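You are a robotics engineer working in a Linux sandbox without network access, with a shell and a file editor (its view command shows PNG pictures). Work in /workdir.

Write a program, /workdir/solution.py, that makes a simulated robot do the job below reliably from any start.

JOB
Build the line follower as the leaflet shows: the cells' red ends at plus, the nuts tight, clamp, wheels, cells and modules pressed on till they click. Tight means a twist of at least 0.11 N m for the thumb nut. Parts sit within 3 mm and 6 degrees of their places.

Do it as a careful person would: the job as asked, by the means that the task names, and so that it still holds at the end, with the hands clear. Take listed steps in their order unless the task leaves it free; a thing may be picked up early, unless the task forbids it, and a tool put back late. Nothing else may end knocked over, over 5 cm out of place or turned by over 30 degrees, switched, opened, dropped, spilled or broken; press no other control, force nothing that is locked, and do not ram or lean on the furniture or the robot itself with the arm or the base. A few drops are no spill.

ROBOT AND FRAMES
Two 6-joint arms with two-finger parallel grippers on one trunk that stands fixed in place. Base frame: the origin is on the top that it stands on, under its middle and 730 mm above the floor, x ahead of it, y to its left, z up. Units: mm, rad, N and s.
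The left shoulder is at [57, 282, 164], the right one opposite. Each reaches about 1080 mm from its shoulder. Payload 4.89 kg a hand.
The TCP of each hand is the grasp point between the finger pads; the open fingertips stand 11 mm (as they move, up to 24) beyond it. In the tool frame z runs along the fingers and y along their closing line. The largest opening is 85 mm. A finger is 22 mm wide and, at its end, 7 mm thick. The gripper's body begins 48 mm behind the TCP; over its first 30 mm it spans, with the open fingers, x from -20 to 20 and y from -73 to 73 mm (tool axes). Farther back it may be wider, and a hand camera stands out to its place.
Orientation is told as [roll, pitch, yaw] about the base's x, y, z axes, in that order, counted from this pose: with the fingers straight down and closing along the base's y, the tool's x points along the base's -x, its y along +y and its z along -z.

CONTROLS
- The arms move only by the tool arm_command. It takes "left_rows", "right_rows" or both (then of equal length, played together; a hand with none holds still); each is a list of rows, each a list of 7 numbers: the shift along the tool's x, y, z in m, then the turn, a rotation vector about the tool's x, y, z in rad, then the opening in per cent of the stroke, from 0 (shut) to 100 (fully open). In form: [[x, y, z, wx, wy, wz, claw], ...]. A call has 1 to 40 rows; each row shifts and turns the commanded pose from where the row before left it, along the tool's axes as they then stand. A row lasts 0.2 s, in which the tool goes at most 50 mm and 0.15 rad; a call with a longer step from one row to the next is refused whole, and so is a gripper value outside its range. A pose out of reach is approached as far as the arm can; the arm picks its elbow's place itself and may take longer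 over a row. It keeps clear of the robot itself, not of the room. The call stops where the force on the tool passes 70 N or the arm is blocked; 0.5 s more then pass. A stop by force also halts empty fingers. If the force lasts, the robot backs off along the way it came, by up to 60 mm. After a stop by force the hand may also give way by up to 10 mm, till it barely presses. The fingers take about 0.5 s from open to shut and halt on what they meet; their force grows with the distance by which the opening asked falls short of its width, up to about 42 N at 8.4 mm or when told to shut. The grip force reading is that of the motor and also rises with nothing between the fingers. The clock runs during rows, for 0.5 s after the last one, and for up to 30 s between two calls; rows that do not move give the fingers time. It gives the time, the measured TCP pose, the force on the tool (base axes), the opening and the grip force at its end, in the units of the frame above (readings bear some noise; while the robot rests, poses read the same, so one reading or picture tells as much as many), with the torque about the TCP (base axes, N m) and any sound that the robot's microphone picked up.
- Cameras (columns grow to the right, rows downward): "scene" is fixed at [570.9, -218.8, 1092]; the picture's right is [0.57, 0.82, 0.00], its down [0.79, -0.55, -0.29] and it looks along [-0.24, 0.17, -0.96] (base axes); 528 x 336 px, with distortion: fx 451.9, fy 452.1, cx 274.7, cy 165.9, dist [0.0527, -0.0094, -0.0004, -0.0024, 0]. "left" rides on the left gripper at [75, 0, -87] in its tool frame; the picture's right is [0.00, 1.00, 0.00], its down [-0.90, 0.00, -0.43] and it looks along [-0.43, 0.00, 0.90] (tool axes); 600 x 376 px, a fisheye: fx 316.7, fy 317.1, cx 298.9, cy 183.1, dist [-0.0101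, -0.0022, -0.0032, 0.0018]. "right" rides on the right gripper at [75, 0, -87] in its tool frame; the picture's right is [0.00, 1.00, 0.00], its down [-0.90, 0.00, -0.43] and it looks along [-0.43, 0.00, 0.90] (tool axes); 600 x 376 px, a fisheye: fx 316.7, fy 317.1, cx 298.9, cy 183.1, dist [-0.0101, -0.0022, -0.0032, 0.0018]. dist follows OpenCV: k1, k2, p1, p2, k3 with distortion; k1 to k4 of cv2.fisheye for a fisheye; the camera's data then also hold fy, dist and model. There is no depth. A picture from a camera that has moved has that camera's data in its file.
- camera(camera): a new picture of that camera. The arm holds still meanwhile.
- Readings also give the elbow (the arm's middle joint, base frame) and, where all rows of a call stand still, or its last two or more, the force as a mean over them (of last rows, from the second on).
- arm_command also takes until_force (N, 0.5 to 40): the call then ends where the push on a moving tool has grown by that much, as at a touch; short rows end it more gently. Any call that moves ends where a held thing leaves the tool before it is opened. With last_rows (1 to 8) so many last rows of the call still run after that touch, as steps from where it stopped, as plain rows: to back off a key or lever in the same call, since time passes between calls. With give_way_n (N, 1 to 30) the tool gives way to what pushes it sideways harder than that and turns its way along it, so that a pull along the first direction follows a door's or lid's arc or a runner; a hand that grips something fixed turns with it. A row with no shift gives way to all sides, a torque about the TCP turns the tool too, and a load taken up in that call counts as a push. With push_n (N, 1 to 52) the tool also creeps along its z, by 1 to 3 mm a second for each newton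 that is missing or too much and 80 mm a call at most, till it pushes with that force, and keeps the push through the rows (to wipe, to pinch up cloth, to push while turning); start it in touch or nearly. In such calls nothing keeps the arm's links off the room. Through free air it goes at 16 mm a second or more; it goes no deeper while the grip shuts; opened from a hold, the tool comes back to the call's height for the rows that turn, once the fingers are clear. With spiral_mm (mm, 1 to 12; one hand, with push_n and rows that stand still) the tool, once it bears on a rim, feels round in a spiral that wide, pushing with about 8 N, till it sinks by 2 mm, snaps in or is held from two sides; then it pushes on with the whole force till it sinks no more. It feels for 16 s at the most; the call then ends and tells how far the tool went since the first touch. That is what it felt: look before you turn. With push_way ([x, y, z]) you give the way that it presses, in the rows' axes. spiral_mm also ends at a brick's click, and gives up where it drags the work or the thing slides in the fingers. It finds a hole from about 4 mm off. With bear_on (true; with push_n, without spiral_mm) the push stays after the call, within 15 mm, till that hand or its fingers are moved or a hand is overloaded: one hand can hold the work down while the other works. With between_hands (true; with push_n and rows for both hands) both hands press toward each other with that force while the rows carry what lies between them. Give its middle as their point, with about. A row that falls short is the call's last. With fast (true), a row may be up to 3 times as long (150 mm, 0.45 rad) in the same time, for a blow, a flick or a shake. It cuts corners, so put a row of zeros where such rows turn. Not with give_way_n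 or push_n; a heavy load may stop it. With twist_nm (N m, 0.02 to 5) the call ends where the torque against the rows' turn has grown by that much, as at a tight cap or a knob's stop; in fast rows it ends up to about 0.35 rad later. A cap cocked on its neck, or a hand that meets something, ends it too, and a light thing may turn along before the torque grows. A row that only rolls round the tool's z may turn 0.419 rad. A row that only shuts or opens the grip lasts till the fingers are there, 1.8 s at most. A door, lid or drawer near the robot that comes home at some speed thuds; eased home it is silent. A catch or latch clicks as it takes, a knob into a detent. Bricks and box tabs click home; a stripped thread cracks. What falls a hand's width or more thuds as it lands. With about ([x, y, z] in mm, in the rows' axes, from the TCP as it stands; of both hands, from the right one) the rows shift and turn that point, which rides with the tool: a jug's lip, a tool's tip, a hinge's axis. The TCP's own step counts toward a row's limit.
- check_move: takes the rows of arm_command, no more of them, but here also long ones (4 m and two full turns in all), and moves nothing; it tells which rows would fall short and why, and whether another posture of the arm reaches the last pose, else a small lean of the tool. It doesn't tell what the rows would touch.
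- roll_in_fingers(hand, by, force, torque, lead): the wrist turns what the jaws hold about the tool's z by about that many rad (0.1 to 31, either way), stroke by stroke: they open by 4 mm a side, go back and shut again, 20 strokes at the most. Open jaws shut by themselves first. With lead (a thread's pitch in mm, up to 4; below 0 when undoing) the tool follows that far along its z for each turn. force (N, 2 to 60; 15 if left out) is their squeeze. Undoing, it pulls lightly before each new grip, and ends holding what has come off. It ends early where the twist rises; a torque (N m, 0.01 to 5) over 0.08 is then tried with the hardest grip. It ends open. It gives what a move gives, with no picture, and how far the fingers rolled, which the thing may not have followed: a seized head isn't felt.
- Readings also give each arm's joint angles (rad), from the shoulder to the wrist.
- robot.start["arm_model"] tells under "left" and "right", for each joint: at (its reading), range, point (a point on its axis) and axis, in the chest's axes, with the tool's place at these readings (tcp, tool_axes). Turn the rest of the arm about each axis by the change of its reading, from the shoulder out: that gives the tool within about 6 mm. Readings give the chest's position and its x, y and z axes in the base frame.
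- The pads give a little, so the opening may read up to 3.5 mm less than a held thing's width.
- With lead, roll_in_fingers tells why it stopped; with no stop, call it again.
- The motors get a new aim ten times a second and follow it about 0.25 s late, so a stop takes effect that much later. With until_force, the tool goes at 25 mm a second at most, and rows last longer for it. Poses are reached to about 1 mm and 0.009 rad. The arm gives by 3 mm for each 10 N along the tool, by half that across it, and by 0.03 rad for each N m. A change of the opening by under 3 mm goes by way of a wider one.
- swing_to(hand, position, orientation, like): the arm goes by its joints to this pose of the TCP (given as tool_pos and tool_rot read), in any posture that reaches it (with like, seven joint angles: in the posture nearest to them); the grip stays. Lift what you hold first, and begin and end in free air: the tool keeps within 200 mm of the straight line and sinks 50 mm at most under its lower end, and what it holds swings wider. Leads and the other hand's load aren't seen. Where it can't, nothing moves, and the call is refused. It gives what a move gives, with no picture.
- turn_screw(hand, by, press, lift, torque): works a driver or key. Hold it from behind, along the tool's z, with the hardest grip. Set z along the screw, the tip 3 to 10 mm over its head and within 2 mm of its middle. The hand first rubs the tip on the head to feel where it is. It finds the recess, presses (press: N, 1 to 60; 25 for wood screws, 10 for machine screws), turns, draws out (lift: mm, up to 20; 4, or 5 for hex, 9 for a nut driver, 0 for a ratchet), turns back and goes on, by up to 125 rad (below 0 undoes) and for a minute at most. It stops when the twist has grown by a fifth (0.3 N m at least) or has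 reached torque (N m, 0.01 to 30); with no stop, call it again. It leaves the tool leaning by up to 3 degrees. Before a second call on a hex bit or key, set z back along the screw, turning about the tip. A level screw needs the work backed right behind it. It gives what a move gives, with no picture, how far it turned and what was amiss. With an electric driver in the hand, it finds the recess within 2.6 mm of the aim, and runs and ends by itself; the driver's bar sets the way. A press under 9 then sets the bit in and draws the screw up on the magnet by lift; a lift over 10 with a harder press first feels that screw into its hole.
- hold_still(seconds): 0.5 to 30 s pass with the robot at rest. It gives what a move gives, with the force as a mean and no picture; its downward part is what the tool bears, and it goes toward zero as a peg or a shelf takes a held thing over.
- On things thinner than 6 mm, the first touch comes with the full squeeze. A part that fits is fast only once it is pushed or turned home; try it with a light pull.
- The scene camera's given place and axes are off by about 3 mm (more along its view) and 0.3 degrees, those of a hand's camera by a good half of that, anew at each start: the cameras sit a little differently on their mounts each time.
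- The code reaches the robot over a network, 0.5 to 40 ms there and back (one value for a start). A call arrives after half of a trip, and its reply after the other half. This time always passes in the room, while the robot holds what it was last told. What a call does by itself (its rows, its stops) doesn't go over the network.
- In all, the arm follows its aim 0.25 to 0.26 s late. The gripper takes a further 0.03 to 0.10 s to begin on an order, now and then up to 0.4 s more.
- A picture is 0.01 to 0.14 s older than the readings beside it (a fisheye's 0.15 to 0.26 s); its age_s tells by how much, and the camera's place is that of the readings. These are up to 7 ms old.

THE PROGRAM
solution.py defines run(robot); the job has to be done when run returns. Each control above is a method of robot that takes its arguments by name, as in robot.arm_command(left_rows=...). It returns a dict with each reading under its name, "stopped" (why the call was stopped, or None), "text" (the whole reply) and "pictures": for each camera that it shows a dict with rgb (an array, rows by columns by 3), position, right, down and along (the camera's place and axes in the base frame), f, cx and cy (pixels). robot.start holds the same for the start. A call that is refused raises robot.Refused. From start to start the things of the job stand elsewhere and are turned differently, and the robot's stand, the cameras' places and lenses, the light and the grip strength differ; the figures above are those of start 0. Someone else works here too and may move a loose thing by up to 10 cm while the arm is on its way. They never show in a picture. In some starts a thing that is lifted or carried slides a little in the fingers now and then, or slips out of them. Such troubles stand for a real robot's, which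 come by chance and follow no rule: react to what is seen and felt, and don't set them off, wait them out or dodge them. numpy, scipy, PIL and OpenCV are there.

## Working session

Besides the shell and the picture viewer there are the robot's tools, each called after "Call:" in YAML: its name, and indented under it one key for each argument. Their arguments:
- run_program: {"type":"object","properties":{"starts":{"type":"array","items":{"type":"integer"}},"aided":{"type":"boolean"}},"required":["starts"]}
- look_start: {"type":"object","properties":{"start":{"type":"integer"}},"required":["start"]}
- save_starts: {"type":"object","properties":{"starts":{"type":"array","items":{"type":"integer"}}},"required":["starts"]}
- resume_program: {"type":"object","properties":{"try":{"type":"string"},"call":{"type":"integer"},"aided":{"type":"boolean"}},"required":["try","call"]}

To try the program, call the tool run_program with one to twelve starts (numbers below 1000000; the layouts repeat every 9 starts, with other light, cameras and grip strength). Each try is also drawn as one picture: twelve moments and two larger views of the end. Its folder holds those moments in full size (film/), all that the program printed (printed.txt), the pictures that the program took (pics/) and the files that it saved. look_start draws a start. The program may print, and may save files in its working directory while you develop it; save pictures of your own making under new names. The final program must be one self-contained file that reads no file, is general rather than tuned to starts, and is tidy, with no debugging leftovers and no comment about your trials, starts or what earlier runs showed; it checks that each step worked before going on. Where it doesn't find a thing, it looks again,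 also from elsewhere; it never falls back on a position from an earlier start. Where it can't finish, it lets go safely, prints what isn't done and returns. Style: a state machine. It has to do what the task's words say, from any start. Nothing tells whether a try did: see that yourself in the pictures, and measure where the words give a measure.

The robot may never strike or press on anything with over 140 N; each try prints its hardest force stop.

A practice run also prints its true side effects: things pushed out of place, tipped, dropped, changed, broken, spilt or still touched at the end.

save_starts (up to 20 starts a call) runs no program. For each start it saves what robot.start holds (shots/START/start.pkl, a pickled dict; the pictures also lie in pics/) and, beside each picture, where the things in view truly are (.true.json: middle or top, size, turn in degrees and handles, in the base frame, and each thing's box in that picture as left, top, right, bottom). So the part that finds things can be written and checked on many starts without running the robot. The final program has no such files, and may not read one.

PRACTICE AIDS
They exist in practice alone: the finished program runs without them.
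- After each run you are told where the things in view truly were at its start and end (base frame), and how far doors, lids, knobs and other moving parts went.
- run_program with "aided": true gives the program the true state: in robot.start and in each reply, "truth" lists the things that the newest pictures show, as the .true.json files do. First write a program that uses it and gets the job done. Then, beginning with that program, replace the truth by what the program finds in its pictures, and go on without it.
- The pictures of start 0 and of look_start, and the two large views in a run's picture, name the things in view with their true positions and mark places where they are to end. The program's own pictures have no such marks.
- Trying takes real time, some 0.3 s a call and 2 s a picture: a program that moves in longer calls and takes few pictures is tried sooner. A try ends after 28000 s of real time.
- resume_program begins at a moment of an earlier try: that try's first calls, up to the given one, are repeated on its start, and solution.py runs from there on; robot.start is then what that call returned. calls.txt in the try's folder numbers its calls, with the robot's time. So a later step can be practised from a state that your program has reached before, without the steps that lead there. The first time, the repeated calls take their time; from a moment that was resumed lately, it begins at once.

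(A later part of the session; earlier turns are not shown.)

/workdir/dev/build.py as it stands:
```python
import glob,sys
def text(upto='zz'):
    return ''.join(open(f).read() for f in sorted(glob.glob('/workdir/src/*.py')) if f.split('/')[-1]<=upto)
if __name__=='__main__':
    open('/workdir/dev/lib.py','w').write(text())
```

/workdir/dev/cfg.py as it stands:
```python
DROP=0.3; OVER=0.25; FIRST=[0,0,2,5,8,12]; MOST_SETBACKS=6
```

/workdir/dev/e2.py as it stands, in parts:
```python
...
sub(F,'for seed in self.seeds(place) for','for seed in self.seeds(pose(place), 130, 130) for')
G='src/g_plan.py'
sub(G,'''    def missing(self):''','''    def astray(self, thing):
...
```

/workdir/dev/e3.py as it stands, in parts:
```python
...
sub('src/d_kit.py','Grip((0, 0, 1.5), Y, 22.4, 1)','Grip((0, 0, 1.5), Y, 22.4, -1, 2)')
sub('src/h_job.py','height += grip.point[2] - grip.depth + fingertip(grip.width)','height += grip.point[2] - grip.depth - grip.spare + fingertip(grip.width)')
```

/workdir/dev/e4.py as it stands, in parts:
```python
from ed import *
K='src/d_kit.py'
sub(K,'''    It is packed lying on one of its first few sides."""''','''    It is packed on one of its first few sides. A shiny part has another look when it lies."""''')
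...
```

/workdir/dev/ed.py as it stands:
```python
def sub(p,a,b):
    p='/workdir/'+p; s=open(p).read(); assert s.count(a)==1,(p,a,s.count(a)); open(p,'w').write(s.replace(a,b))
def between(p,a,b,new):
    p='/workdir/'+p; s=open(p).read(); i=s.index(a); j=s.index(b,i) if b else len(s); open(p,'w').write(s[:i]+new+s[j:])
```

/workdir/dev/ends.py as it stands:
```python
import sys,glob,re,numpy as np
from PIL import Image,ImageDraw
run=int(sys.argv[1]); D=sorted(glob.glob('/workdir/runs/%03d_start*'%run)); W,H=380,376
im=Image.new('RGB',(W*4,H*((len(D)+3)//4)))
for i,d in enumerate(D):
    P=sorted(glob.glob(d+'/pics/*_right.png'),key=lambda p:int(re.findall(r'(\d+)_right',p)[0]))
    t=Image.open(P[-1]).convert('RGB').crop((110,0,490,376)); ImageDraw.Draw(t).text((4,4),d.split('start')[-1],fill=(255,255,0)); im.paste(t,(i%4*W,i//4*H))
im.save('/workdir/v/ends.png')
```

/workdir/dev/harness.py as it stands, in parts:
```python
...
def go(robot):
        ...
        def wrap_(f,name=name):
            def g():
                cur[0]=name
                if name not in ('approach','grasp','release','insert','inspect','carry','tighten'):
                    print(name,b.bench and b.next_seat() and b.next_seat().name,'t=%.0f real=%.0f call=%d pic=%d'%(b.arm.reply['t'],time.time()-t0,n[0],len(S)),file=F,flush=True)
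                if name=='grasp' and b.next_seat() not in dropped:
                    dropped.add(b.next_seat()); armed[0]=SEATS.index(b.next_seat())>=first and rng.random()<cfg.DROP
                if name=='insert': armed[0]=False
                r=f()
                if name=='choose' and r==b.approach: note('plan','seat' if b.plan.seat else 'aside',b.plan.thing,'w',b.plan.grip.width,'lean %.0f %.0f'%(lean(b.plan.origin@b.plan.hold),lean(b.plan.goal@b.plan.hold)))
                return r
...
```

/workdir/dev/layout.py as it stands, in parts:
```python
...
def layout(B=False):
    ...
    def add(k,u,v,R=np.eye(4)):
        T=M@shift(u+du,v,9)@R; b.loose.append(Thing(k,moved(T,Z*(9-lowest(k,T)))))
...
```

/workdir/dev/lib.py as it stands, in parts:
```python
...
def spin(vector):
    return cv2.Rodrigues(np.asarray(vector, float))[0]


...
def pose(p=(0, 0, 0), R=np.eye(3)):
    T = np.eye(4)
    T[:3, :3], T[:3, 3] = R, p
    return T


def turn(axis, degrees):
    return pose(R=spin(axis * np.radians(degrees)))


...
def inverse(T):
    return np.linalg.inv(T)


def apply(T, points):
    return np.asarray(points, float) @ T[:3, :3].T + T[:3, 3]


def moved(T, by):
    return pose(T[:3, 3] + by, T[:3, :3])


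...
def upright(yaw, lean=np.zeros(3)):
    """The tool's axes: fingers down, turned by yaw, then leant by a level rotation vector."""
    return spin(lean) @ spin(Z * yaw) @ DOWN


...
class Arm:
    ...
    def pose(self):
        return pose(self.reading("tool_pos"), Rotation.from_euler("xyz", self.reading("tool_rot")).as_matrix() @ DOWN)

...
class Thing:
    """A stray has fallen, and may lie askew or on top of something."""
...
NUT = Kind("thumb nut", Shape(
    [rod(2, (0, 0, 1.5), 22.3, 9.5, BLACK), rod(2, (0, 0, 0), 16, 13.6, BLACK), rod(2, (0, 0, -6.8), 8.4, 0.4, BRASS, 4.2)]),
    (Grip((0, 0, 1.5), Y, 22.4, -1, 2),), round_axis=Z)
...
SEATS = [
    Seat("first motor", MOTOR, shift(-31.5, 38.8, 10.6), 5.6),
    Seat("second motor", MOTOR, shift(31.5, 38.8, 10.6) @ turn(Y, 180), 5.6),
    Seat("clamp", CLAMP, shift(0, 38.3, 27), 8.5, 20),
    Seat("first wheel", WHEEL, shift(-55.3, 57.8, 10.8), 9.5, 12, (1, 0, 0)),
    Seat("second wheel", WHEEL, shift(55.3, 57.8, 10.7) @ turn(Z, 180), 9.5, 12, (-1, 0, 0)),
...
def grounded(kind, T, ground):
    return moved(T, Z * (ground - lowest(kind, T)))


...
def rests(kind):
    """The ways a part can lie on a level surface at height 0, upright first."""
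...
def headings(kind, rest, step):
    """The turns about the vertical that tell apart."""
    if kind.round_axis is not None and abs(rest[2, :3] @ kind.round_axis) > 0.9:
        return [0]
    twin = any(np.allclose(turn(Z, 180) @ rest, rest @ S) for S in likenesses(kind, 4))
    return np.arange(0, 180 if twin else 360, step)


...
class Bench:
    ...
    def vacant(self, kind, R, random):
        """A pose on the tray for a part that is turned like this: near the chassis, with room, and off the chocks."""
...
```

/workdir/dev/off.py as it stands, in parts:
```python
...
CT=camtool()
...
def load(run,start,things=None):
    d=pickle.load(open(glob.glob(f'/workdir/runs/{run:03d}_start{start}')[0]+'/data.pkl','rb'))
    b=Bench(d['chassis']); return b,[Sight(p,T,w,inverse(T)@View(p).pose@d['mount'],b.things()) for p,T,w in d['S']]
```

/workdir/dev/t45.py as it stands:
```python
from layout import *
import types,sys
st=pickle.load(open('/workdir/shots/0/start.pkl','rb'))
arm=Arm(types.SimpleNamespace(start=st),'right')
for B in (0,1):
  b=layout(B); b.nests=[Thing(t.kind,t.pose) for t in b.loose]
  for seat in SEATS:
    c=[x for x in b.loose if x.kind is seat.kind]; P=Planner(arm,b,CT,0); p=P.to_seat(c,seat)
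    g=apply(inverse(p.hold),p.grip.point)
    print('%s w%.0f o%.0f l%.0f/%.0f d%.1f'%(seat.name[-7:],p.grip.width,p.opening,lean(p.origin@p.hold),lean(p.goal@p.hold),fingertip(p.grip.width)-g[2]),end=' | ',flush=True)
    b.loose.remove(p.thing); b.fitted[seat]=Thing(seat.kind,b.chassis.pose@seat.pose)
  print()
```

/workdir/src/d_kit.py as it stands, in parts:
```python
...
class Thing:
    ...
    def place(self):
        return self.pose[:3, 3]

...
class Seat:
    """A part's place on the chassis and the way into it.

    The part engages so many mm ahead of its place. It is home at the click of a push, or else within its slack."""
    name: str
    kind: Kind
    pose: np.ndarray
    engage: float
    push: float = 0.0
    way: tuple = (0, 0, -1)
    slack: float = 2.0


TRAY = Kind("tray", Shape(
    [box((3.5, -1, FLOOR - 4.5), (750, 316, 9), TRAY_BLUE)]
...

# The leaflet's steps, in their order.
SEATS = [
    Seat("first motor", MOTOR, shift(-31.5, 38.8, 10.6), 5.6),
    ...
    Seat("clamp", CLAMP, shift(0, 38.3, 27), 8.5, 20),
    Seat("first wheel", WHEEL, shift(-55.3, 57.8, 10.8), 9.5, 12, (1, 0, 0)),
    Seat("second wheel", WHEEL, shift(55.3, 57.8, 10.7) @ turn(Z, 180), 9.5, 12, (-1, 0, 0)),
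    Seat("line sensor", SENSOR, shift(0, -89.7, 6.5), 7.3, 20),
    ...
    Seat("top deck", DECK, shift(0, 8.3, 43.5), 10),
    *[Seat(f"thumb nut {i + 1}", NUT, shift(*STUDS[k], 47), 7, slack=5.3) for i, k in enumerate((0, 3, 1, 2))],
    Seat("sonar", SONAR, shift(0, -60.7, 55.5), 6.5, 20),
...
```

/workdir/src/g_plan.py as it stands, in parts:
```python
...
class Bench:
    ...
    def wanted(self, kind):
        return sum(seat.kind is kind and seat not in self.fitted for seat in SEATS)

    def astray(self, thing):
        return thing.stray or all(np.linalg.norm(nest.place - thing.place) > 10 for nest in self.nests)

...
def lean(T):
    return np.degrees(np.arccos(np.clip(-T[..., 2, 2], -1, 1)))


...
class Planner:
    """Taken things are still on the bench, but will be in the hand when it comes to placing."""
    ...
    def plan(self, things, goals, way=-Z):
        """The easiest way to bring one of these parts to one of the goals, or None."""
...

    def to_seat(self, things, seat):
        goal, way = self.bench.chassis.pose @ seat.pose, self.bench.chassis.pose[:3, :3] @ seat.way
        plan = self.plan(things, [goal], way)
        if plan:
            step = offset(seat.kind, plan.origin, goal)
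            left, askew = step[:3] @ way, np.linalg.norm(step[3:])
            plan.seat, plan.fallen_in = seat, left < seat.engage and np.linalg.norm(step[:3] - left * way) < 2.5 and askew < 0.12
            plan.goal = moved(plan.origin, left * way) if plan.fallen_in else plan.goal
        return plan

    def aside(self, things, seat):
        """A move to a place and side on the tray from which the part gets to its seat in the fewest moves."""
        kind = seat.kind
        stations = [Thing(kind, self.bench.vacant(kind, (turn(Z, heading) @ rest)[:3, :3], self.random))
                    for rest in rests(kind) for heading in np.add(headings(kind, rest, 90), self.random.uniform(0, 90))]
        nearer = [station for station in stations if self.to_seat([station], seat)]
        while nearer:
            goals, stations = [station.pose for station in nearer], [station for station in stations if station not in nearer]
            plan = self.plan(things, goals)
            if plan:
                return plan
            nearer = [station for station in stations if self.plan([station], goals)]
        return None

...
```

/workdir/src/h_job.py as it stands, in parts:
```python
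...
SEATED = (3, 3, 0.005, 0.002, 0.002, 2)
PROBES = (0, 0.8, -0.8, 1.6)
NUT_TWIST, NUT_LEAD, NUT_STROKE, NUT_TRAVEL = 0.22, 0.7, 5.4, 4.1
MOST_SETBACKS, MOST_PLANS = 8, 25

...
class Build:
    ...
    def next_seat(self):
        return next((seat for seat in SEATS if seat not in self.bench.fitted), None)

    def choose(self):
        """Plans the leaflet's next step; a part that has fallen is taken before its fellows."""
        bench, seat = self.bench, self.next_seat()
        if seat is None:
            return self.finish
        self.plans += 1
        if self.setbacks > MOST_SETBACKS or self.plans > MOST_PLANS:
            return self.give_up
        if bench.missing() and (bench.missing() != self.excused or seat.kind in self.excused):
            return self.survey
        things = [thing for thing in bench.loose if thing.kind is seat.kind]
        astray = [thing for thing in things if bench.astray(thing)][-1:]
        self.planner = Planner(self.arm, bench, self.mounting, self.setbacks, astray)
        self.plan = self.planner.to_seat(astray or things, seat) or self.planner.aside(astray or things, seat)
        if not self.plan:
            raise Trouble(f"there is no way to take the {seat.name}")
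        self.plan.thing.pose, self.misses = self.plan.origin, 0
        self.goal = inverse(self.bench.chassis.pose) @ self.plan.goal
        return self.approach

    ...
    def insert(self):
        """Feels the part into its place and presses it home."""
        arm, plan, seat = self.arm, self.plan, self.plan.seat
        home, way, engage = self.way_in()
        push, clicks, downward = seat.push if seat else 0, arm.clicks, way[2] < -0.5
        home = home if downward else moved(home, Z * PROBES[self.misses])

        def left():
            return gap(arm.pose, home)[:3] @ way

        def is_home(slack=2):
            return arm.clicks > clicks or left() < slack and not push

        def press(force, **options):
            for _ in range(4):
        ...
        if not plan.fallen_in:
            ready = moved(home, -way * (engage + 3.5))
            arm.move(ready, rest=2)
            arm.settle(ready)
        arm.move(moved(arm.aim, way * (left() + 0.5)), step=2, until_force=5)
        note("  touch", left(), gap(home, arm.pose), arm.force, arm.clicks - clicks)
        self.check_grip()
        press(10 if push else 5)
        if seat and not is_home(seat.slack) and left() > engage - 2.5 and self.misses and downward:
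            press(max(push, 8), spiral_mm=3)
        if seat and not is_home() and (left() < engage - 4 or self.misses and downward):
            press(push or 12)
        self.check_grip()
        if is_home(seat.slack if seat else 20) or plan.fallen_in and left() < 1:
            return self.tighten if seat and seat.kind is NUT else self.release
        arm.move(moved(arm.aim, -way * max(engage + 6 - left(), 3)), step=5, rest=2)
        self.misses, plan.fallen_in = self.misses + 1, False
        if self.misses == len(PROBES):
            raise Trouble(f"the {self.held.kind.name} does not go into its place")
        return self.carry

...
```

```bash
cd /workdir && for s in 36 42 40; do echo "== $s"; grep -B7 -A3 "did not get there" runs/030_start$s/log.txt | grep -v "  hunt\|seeds" | cut -c1-200; done; echo == 37; grep -B8 -A14 "slid too far" runs/030_start37/log.txt | grep -v "  hunt\|seeds" | cut -c1-160; python dev/ends.py 30
```

```text
== 36
  inspect [1.1 0.0 0.1 0.0 -0.1 0.3] s1.00 p0.93 e0.94 g4888
choose first wheel t=297 real=496 call=140 pic=40
  plan seat wheel(17.0 -158.9 37.1 | -0 2 1) w 55.6 lean 2 0
  hover wheel(17.3 -159.3 37.1 | -0 2 1) s1.00 p0.89 e0.75 g15564
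  shut 56.2 [-0.1 0.3 -0.4 -0.2 -0.0 0.1]
  DROP wheel 8 12 [-74.5 59.0 25.1]
     move failed 147 [-0.1 -1.8 0.6 -0.1 -0.3 0.1] the held thing left the tool [0.1 -0.4 -0.2] [0.8 0.1 2.3 137.9 89.7 0.8]
!! carry: the arm did not get there
recover first wheel t=312 real=517 call=147 pic=42
put_back first wheel t=312 real=517 call=147 pic=42
  imprint 0.20 0.55 0.61
== 42
  inspect [-1.4 0.1 -0.0 -0.0 -1.6 0.2] s1.00 p0.91 e0.61 g14761
choose second wheel t=242 real=355 call=131 pic=36
  plan seat wheel(422.9 -158.9 37.1 | -180 3 180) w 55.6 lean 3 0
  hover wheel(422.9 -159.1 37.1 | -180 3 180) s1.00 p0.98 e0.88 g17431
  shut 56.0 [-0.1 0.3 0.5 -0.1 0.2 -0.1]
  DROP wheel 8 12 [75.7 56.6 27.1]
     move failed 139 [-0.8 0.9 -0.7 0.2 0.4 0.2] the held thing left the tool [0.1 -0.5 2.0] [0.8 0.4 1.9 131.3 90.4 2.0]
!! carry: the arm did not get there
recover second wheel t=259 real=377 call=139 pic=38
put_back second wheel t=259 real=377 call=139 pic=38
  imprint 0.36 0.68 0.89
== 40
choose pillar 4 t=683 real=1099 call=357 pic=89
  plan seat pillar(-123.8 -369.2 27.0 | 0 0 -23) w 13.6 lean 30 30
  found pillar(-147.1 -135.1 15.7 | 91 -0 -46)
  hover pillar(-124.4 -369.2 27.0 | 0 0 -22) s1.00 p0.97 e0.91 g1415
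choose pillar 4 t=710 real=1116 call=359 pic=90
  plan aside pillar(-147.1 -135.1 15.7 | -180 -89 -136) w 13.6 lean 9 10
     move failed 360 [-163.0 103.5 -7.4 11.2 -10.6 50.0] None [0.0 -0.5 -0.2] [0.2 -0.6 2.6 90.0 97.4 -28.0]
!! approach: the arm did not get there
recover pillar 4 t=719 real=1137 call=360 pic=90
  forgot pillar(-147.1 -135.1 15.7 | -180 -89 -136) s1.00 p0.09 e0.09 g-2516
search pillar 4 t=723 real=1143 call=362 pic=91
== 37
choose cell 2 t=283 real=443 call=181 pic=43
  plan seat cell(530.4 -243.0 17.7 | 180 -0 180) w 18.4 lean 0 23
  hover cell(530.6 -243.0 17.7 | -180 -0 180) s1.00 p0.94 e0.91 g8795
  shut 18.2 [-0.0 -0.2 -0.9 0.3 -0.0 -0.0]
  imprint 0.31 0.31 0.77
  in hand [-1.2 0.0 -2.1 0.0 0.2 0.0]
   true slide [-1.6 0.1 -1.3] tilt 2 24
  chassis [-0.2 -0.2 0.0 0.0 -0.0 0.1] s0.48 p0.85 e0.72 g47941
!! carry: the cell has slid too far in the fingers
recover cell 2 t=302 real=472 call=190 pic=46
put_back cell 2 t=302 real=472 call=190 pic=46
  imprint 0.35 0.35 0.80
  in hand [-0.6 0.0 1.2 0.0 0.0 0.0]
   true slide [-1.5 0.2 -1.4] tilt 2 1
  chassis [-0.0 0.0 0.0 -0.0 -0.0 -0.0] s0.00 p0.00 e0.00 g0
    touch 0.7 [-0.0 -1.7 0.7 -0.1 0.1 -0.2] [-1.1 0.8 1.4] 0
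    press 5 0.6 [0.1 -1.6 0.6 -0.1 0.1 -0.2] [-0.6 1.5 5.1] 0
search cell 2 t=326 real=503 call=203 pic=47
```

View /workdir/v/ends.png

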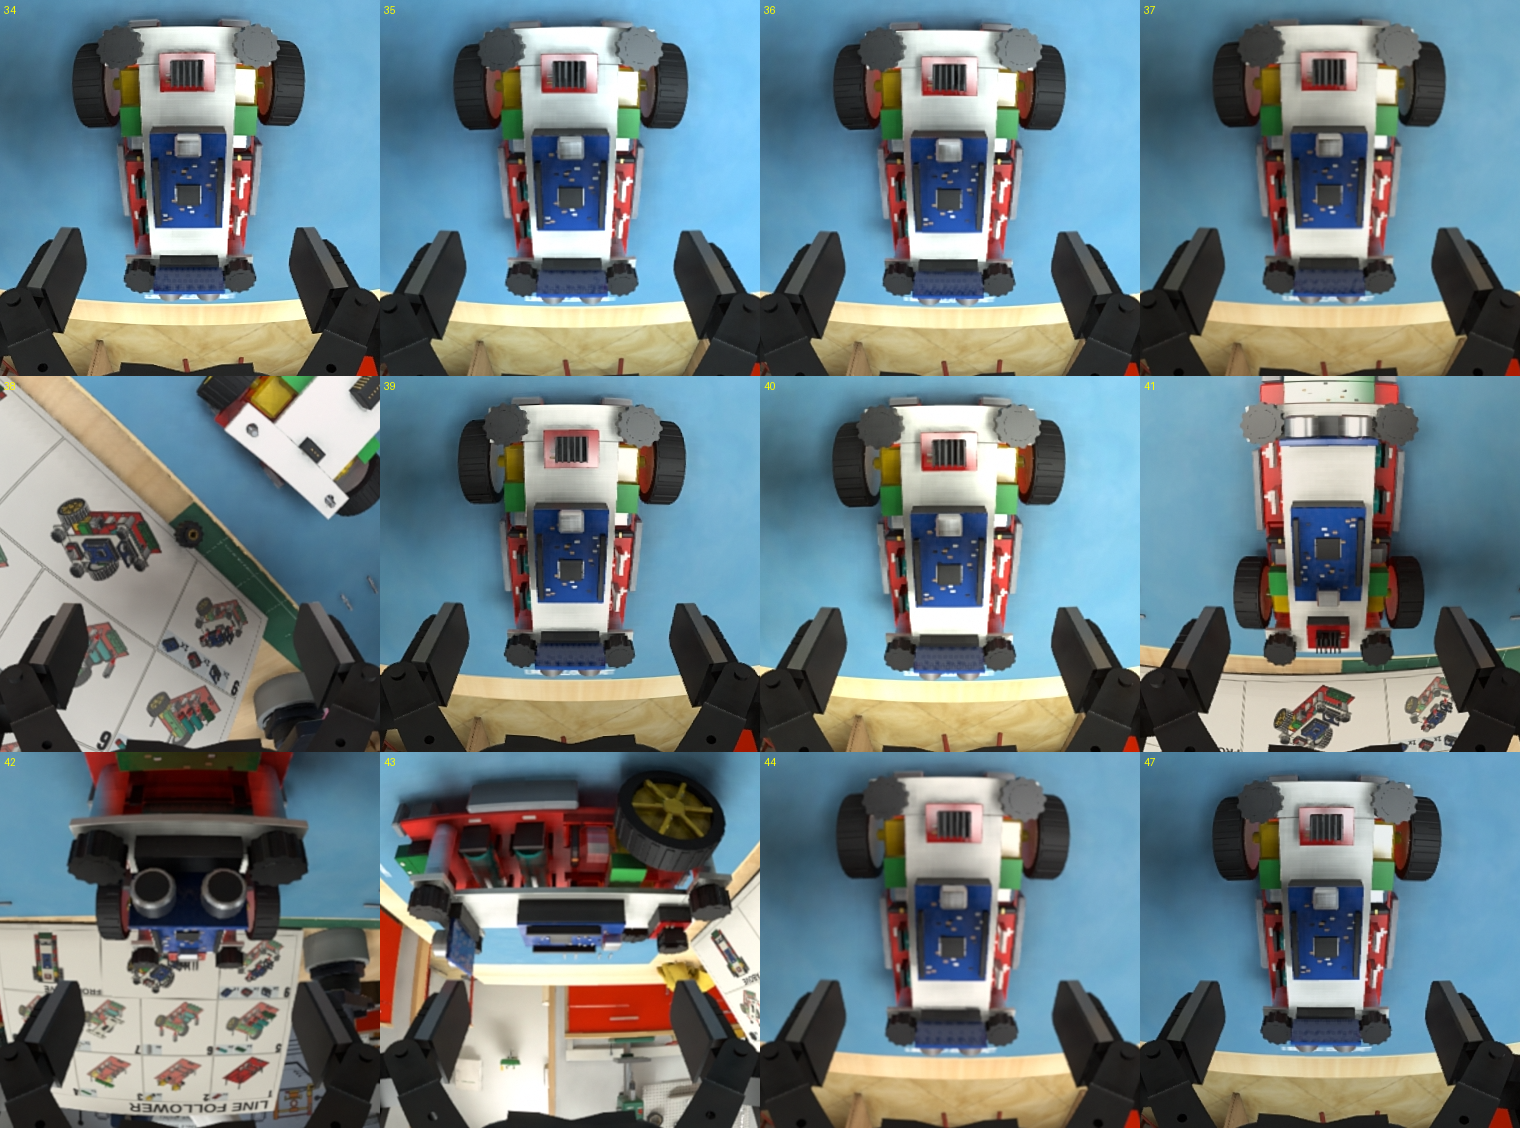

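```bash
cd /workdir/dev && export OMP_NUM_THREADS=1 && cat layout.py | head -30 && cat > t53.py <<'E'
# chains of plans for fallen nuts
from layout import *
import types,sys,time
st=pickle.load(open('/workdir/shots/0/start.pkl','rb'))
def job(k):
    arm=Arm(types.SimpleNamespace(start=st),'right'); rng=np.random.default_rng(k)
    b=layout(k%2); b.nests=[Thing(t.kind,t.pose) for t in b.loose]; n=13+k%4
    for seat in SEATS[:n]:
        b.loose.remove([x for x in b.loose if x.kind is seat.kind][0]); b.fitted[seat]=Thing(seat.kind,b.chassis.pose@seat.pose)
    seat=SEATS[n]; b.loose.remove([x for x in b.loose if x.kind is NUT][0])
    rest=rests(NUT)[1+k//4%2]; x=rng.choice([-1,1])*rng.uniform(95,170)
    th=Thing(NUT,grounded(NUT,pose(apply(b.tray.pose,[x,rng.uniform(-20,100),0]))@turn(Z,rng.uniform(0,360))@pose(R=rest[:3,:3]),b.ground),True); b.loose.append(th); out='%d'%k
    for _ in range(4):
        P=Planner(arm,b,CT,1,[th]); t=time.time(); p=P.to_seat([th],seat) or P.aside([th],seat)
        if not p: return out+' NO WAY'
        out+=' | %s z%.0f->%.0f l%.0f/%.0f %.0fs'%('seat' if p.seat else 'aside',th.pose[2,2],p.goal[2,2],lean(p.origin@p.hold),lean(p.goal@p.hold),time.time()-t)
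        if p.seat: break
        th.pose=p.goal
    return out
import multiprocessing as mp
for r in mp.Pool(2).imap(job,range(12)): print(r,flush=True)
E
python - <<'E'
from ed import *
sub('src/g_plan.py','''        plan = self.plan(things, [goal], way)
        if plan:
''','''        plan = self.plan(things, [goal], way)
        if plan and seat.kind is NUT and lean(plan.goal @ plan.hold) > 32:
            return None
        if plan:
''')
E
python build.py; time python t53.py
```

```text
from off import *
def layout(B=False):
    du=100*B; ch=M@shift(220+du,-252.4,28.6); b=Bench(ch)
    def add(k,u,v,R=np.eye(4)):
        T=M@shift(u+du,v,9)@R; b.loose.append(Thing(k,moved(T,Z*(9-lowest(k,T)))))
    add(MOTOR,30,-264.5); add(MOTOR,410,-264.5,turn(Y,180)); add(WHEEL,18,-159); add(WHEEL,422,-159,turn(Z,180))
    add(DECK,-90.5,-205)
    for u in (-125,-73,-21,31): add(PILLAR,u,-370)
    add(SENSOR,105,-370.5); add(SONAR,335,-370); add(DRIVER,415,-332.5); add(CONTROLLER,530,-312,turn(Z,90))
    for u in (410,462,514,566): add(NUT,u,-385)
    add(CLAMP,530,-132); add(CELL,530,-188); add(CELL,530,-243,turn(Z,180))
    return b
0 | aside z-1->0 l55/35 14s | aside z0->0 l0/0 10s | aside z0->1 l50/40 5s | seat z1->1 l0/0 0s
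1 | aside z-1->0 l55/35 16s | aside z0->0 l0/0 11s | aside z0->1 l50/40 5s | seat z1->1 l0/0 0s
2 | aside z-1->0 l55/35 17s | aside z0->0 l0/0 12s | aside z0->1 l35/55 5s | seat z1->1 l0/0 0s
3 | aside z-1->0 l55/35 14s | aside z0->0 l0/0 9s | aside z0->1 l50/40 4s | seat z1->1 l0/0 0s
4 | aside z0->1 l35/55 6s | seat z1->1 l0/0 0s
5 | aside z0->0 l0/0 14s | aside z0->1 l45/45 5s | seat z1->1 l0/0 0s
6 | aside z0->0 l10/10 9s | aside z0->1 l50/40 6s | seat z1->1 l0/0 0s
7 | aside z0->1 l45/45 5s | seat z1->1 l0/0 0s
8 NO WAY
9 | aside z-1->0 l55/35 15s | aside z0->0 l0/0 11s | aside z0->1 l50/40 4s | seat z1->1 l0/0 0s
10 | aside z-1->0 l55/35 13s | aside z0->0 l0/0 11s | aside z0->1 l35/55 7s | seat z1->1 l0/0 0s
11 | aside z-1->0 l55/35 13s | aside z0->0 l0/0 9s | aside z0->1 l50/40 4s | seat z1->1 l0/0 0s
real	2m24.176s
user	4m25.009s
sys	0m1.942s
```

```bash
cd /workdir/dev && export OMP_NUM_THREADS=1 && cat > t54.py <<'E'
exec(open('t53.py').read().split('def job')[0])
k=8
arm=Arm(types.SimpleNamespace(start=st),'right'); rng=np.random.default_rng(k)
b=layout(k%2); b.nests=[Thing(t.kind,t.pose) for t in b.loose]; n=13+k%4
for seat in SEATS[:n]:
    b.loose.remove([x for x in b.loose if x.kind is seat.kind][0]); b.fitted[seat]=Thing(seat.kind,b.chassis.pose@seat.pose)
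seat=SEATS[n]; b.loose.remove([x for x in b.loose if x.kind is NUT][0])
rest=rests(NUT)[1+k//4%2]; x=rng.choice([-1,1])*rng.uniform(95,170)
th=Thing(NUT,grounded(NUT,pose(apply(b.tray.pose,[x,rng.uniform(-20,100),0]))@turn(Z,rng.uniform(0,360))@pose(R=rest[:3,:3]),b.ground),True); b.loose.append(th)
print(apply(inverse(b.tray.pose),th.place))
P=Planner(arm,b,CT,1,[th])
stations=[Thing(NUT,b.vacant(NUT,(turn(Z,h)@r)[:3,:3],P.random)) for r in rests(NUT) for h in np.add(headings(NUT,r,90),P.random.uniform(0,90))]
for s in stations: print(apply(inverse(b.tray.pose),s.place).round(),s.pose[:3,2].round(1),'seat',bool(P.to_seat([s],seat)),'from thing',bool(P.plan([th],[s.pose])),[int(bool(P.plan([s],[o.pose]))) for o in stations])
E
python t54.py
```

```text
[169.05  18.25 -12.8 ]
[110. -40. -13.] [0. 0. 1.] seat True from thing False [1, 0, 0, 1, 0, 0]
[-120.   10.  -13.] [ 0.  0. -1.] seat False from thing True [0, 1, 0, 0, 0, 0]
[-100.  -10.   -8.] [ 0.7 -0.7  0. ] seat False from thing False [0, 0, 1, 1, 1, 1]
[110. -30.  -8.] [0.7 0.7 0. ] seat False from thing False [1, 0, 1, 1, 1, 1]
[100. -20.  -8.] [-0.7  0.7  0. ] seat False from thing False [0, 0, 1, 1, 1, 1]
[-110.  -20.   -8.] [-0.7 -0.7  0. ] seat False from thing False [0, 0, 1, 1, 1, 1]
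```

```bash
cd /workdir/dev && export OMP_NUM_THREADS=1 && python - <<'E'
from ed import *
sub('src/g_plan.py','''                    for rest in rests(kind) for heading in np.add(headings(kind, rest, 90), self.random.uniform(0, 90))]''',
'''                    for rest in rests(kind) for heading in np.arange(0, 360, 90) + self.random.uniform(0, 90)]''')
sub('src/g_plan.py','''    def to_seat(self, things, seat):
''','''    def to_seat(self, things, seat):
        """A move straight to the seat, or None. A nut finds its stud only from a hand that is nearly upright."""
''')
sub('src/d_kit.py','''    The part engages so many mm ahead of its place. It is home at the click of a push, or else within its slack."""''',
'''    The part engages so many mm ahead of its place. It is home at the click of a push, or else within its slack.
    A part that misses is tried at its probes in turn; without probes, it is felt in along a spiral."""''')
sub('src/d_kit.py','''    slack: float = 2.0

''','''    slack: float = 2.0
    probes: tuple = ()

''')
sub('src/d_kit.py','''# The leaflet's steps, in their order.
''','''UP_AND_DOWN = tuple(Z * step for step in (0, 0.8, -0.8, 1.6))
ALL_ROUND = (0 * X, 0 * X, *(spin(Z * np.radians(heading)) @ X * 1.5 for heading in (0, 120, 240, 60, 180, 300)))

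# The leaflet's steps, in their order.
''')
sub('src/d_kit.py','9.5, 12, (1, 0, 0)),','9.5, 12, (1, 0, 0), probes=UP_AND_DOWN),')
sub('src/d_kit.py','9.5, 12, (-1, 0, 0)),','9.5, 12, (-1, 0, 0), probes=UP_AND_DOWN),')
sub('src/d_kit.py','''7, slack=5.3) for i, k in enumerate((0, 3, 1, 2))],''','''7, slack=5.3, probes=ALL_ROUND)
      for i, k in enumerate((0, 3, 1, 2))],''')
sub('src/h_job.py','PROBES = (0, 0.8, -0.8, 1.6)\n','')
sub('src/h_job.py','MOST_SETBACKS, MOST_PLANS = 8, 25','MOST_SETBACKS, MOST_PLANS, MOST_MISSES = 8, 25, 4')
sub('src/h_job.py','''        push, clicks, downward = seat.push if seat else 0, arm.clicks, way[2] < -0.5
        home = home if downward else moved(home, Z * PROBES[self.misses])
''','''        push, probes = (seat.push, seat.probes) if seat else (0, ())
        clicks, insist = arm.clicks, self.misses > 0 and not probes
        if probes:
            home = moved(home, probes[self.misses])
''')
sub('src/h_job.py','''left() > engage - 2.5 and self.misses and downward:''','''left() > engage - 2.5 and insist:''')
sub('src/h_job.py','''(left() < engage - 4 or self.misses and downward):''','''(left() < engage - 4 or insist):''')
sub('src/h_job.py','''if self.misses == len(PROBES):''','''if self.misses == (len(probes) or MOST_MISSES):''')
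sub('src/h_job.py','''        astray = [thing for thing in things if bench.astray(thing)][-1:]
''','''        surplus = len(things) > bench.wanted(seat.kind)
        astray = [thing for thing in things if thing.stray or bench.astray(thing) and not surplus][-1:]
''')
sub('src/g_plan.py','''        return thing.stray or all(np.linalg.norm(nest''','''        return all(np.linalg.norm(nest''')
sub('dev/harness.py',"rng.random()<cfg.DROP","rng.random()<cfg.BY_KIND.get(b.next_seat().kind.name,cfg.DROP)")
open('cfg.py','w').write("DROP=0.12; OVER=0.4; FIRST=[0]; MOST_SETBACKS=6; BY_KIND={'thumb nut':0.7}\n")
E
python final.py stub; time python t53.py; python t45.py | diff - /tmp/t45_before.txt && echo same
```

```text
0 | aside z-1->0 l55/35 19s | aside z0->1 l35/55 8s | seat z1->1 l0/0 0s
1 | aside z-1->0 l55/35 23s | aside z0->0 l0/0 20s | aside z0->1 l35/55 9s | seat z1->1 l0/0 0s
2 | aside z-1->0 l55/35 19s | aside z0->0 l0/0 14s | aside z0->1 l50/40 9s | seat z1->1 l0/0 0s
3 | aside z-1->0 l55/35 23s | aside z0->0 l0/0 23s | aside z0->1 l35/55 8s | seat z1->1 l0/0 0s
4 | aside z0->1 l35/55 8s | seat z1->1 l0/0 0s
5 | aside z0->0 l0/0 19s | aside z0->1 l50/40 8s | seat z1->1 l0/0 0s
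6 | aside z0->0 l0/0 15s | aside z0->1 l50/40 7s | seat z1->1 l0/0 0s
7 | aside z0->1 l45/45 9s | seat z1->1 l0/0 0s
8 | aside z-1->0 l55/35 17s | aside z0->1 l35/55 8s | seat z1->1 l0/0 0s
9 | aside z-1->0 l55/35 23s | aside z0->0 l0/0 21s | aside z0->1 l35/55 8s | seat z1->1 l0/0 0s
10 | aside z-1->0 l55/35 20s | aside z0->0 l0/0 15s | aside z0->1 l50/40 8s | seat z1->1 l0/0 0s
11 | aside z-1->0 l55/35 20s | aside z0->0 l0/0 19s | aside z0->1 l35/55 8s | seat z1->1 l0/0 0s
same
real	3m46.055s
user	6m43.147s
sys	0m3.672s
```

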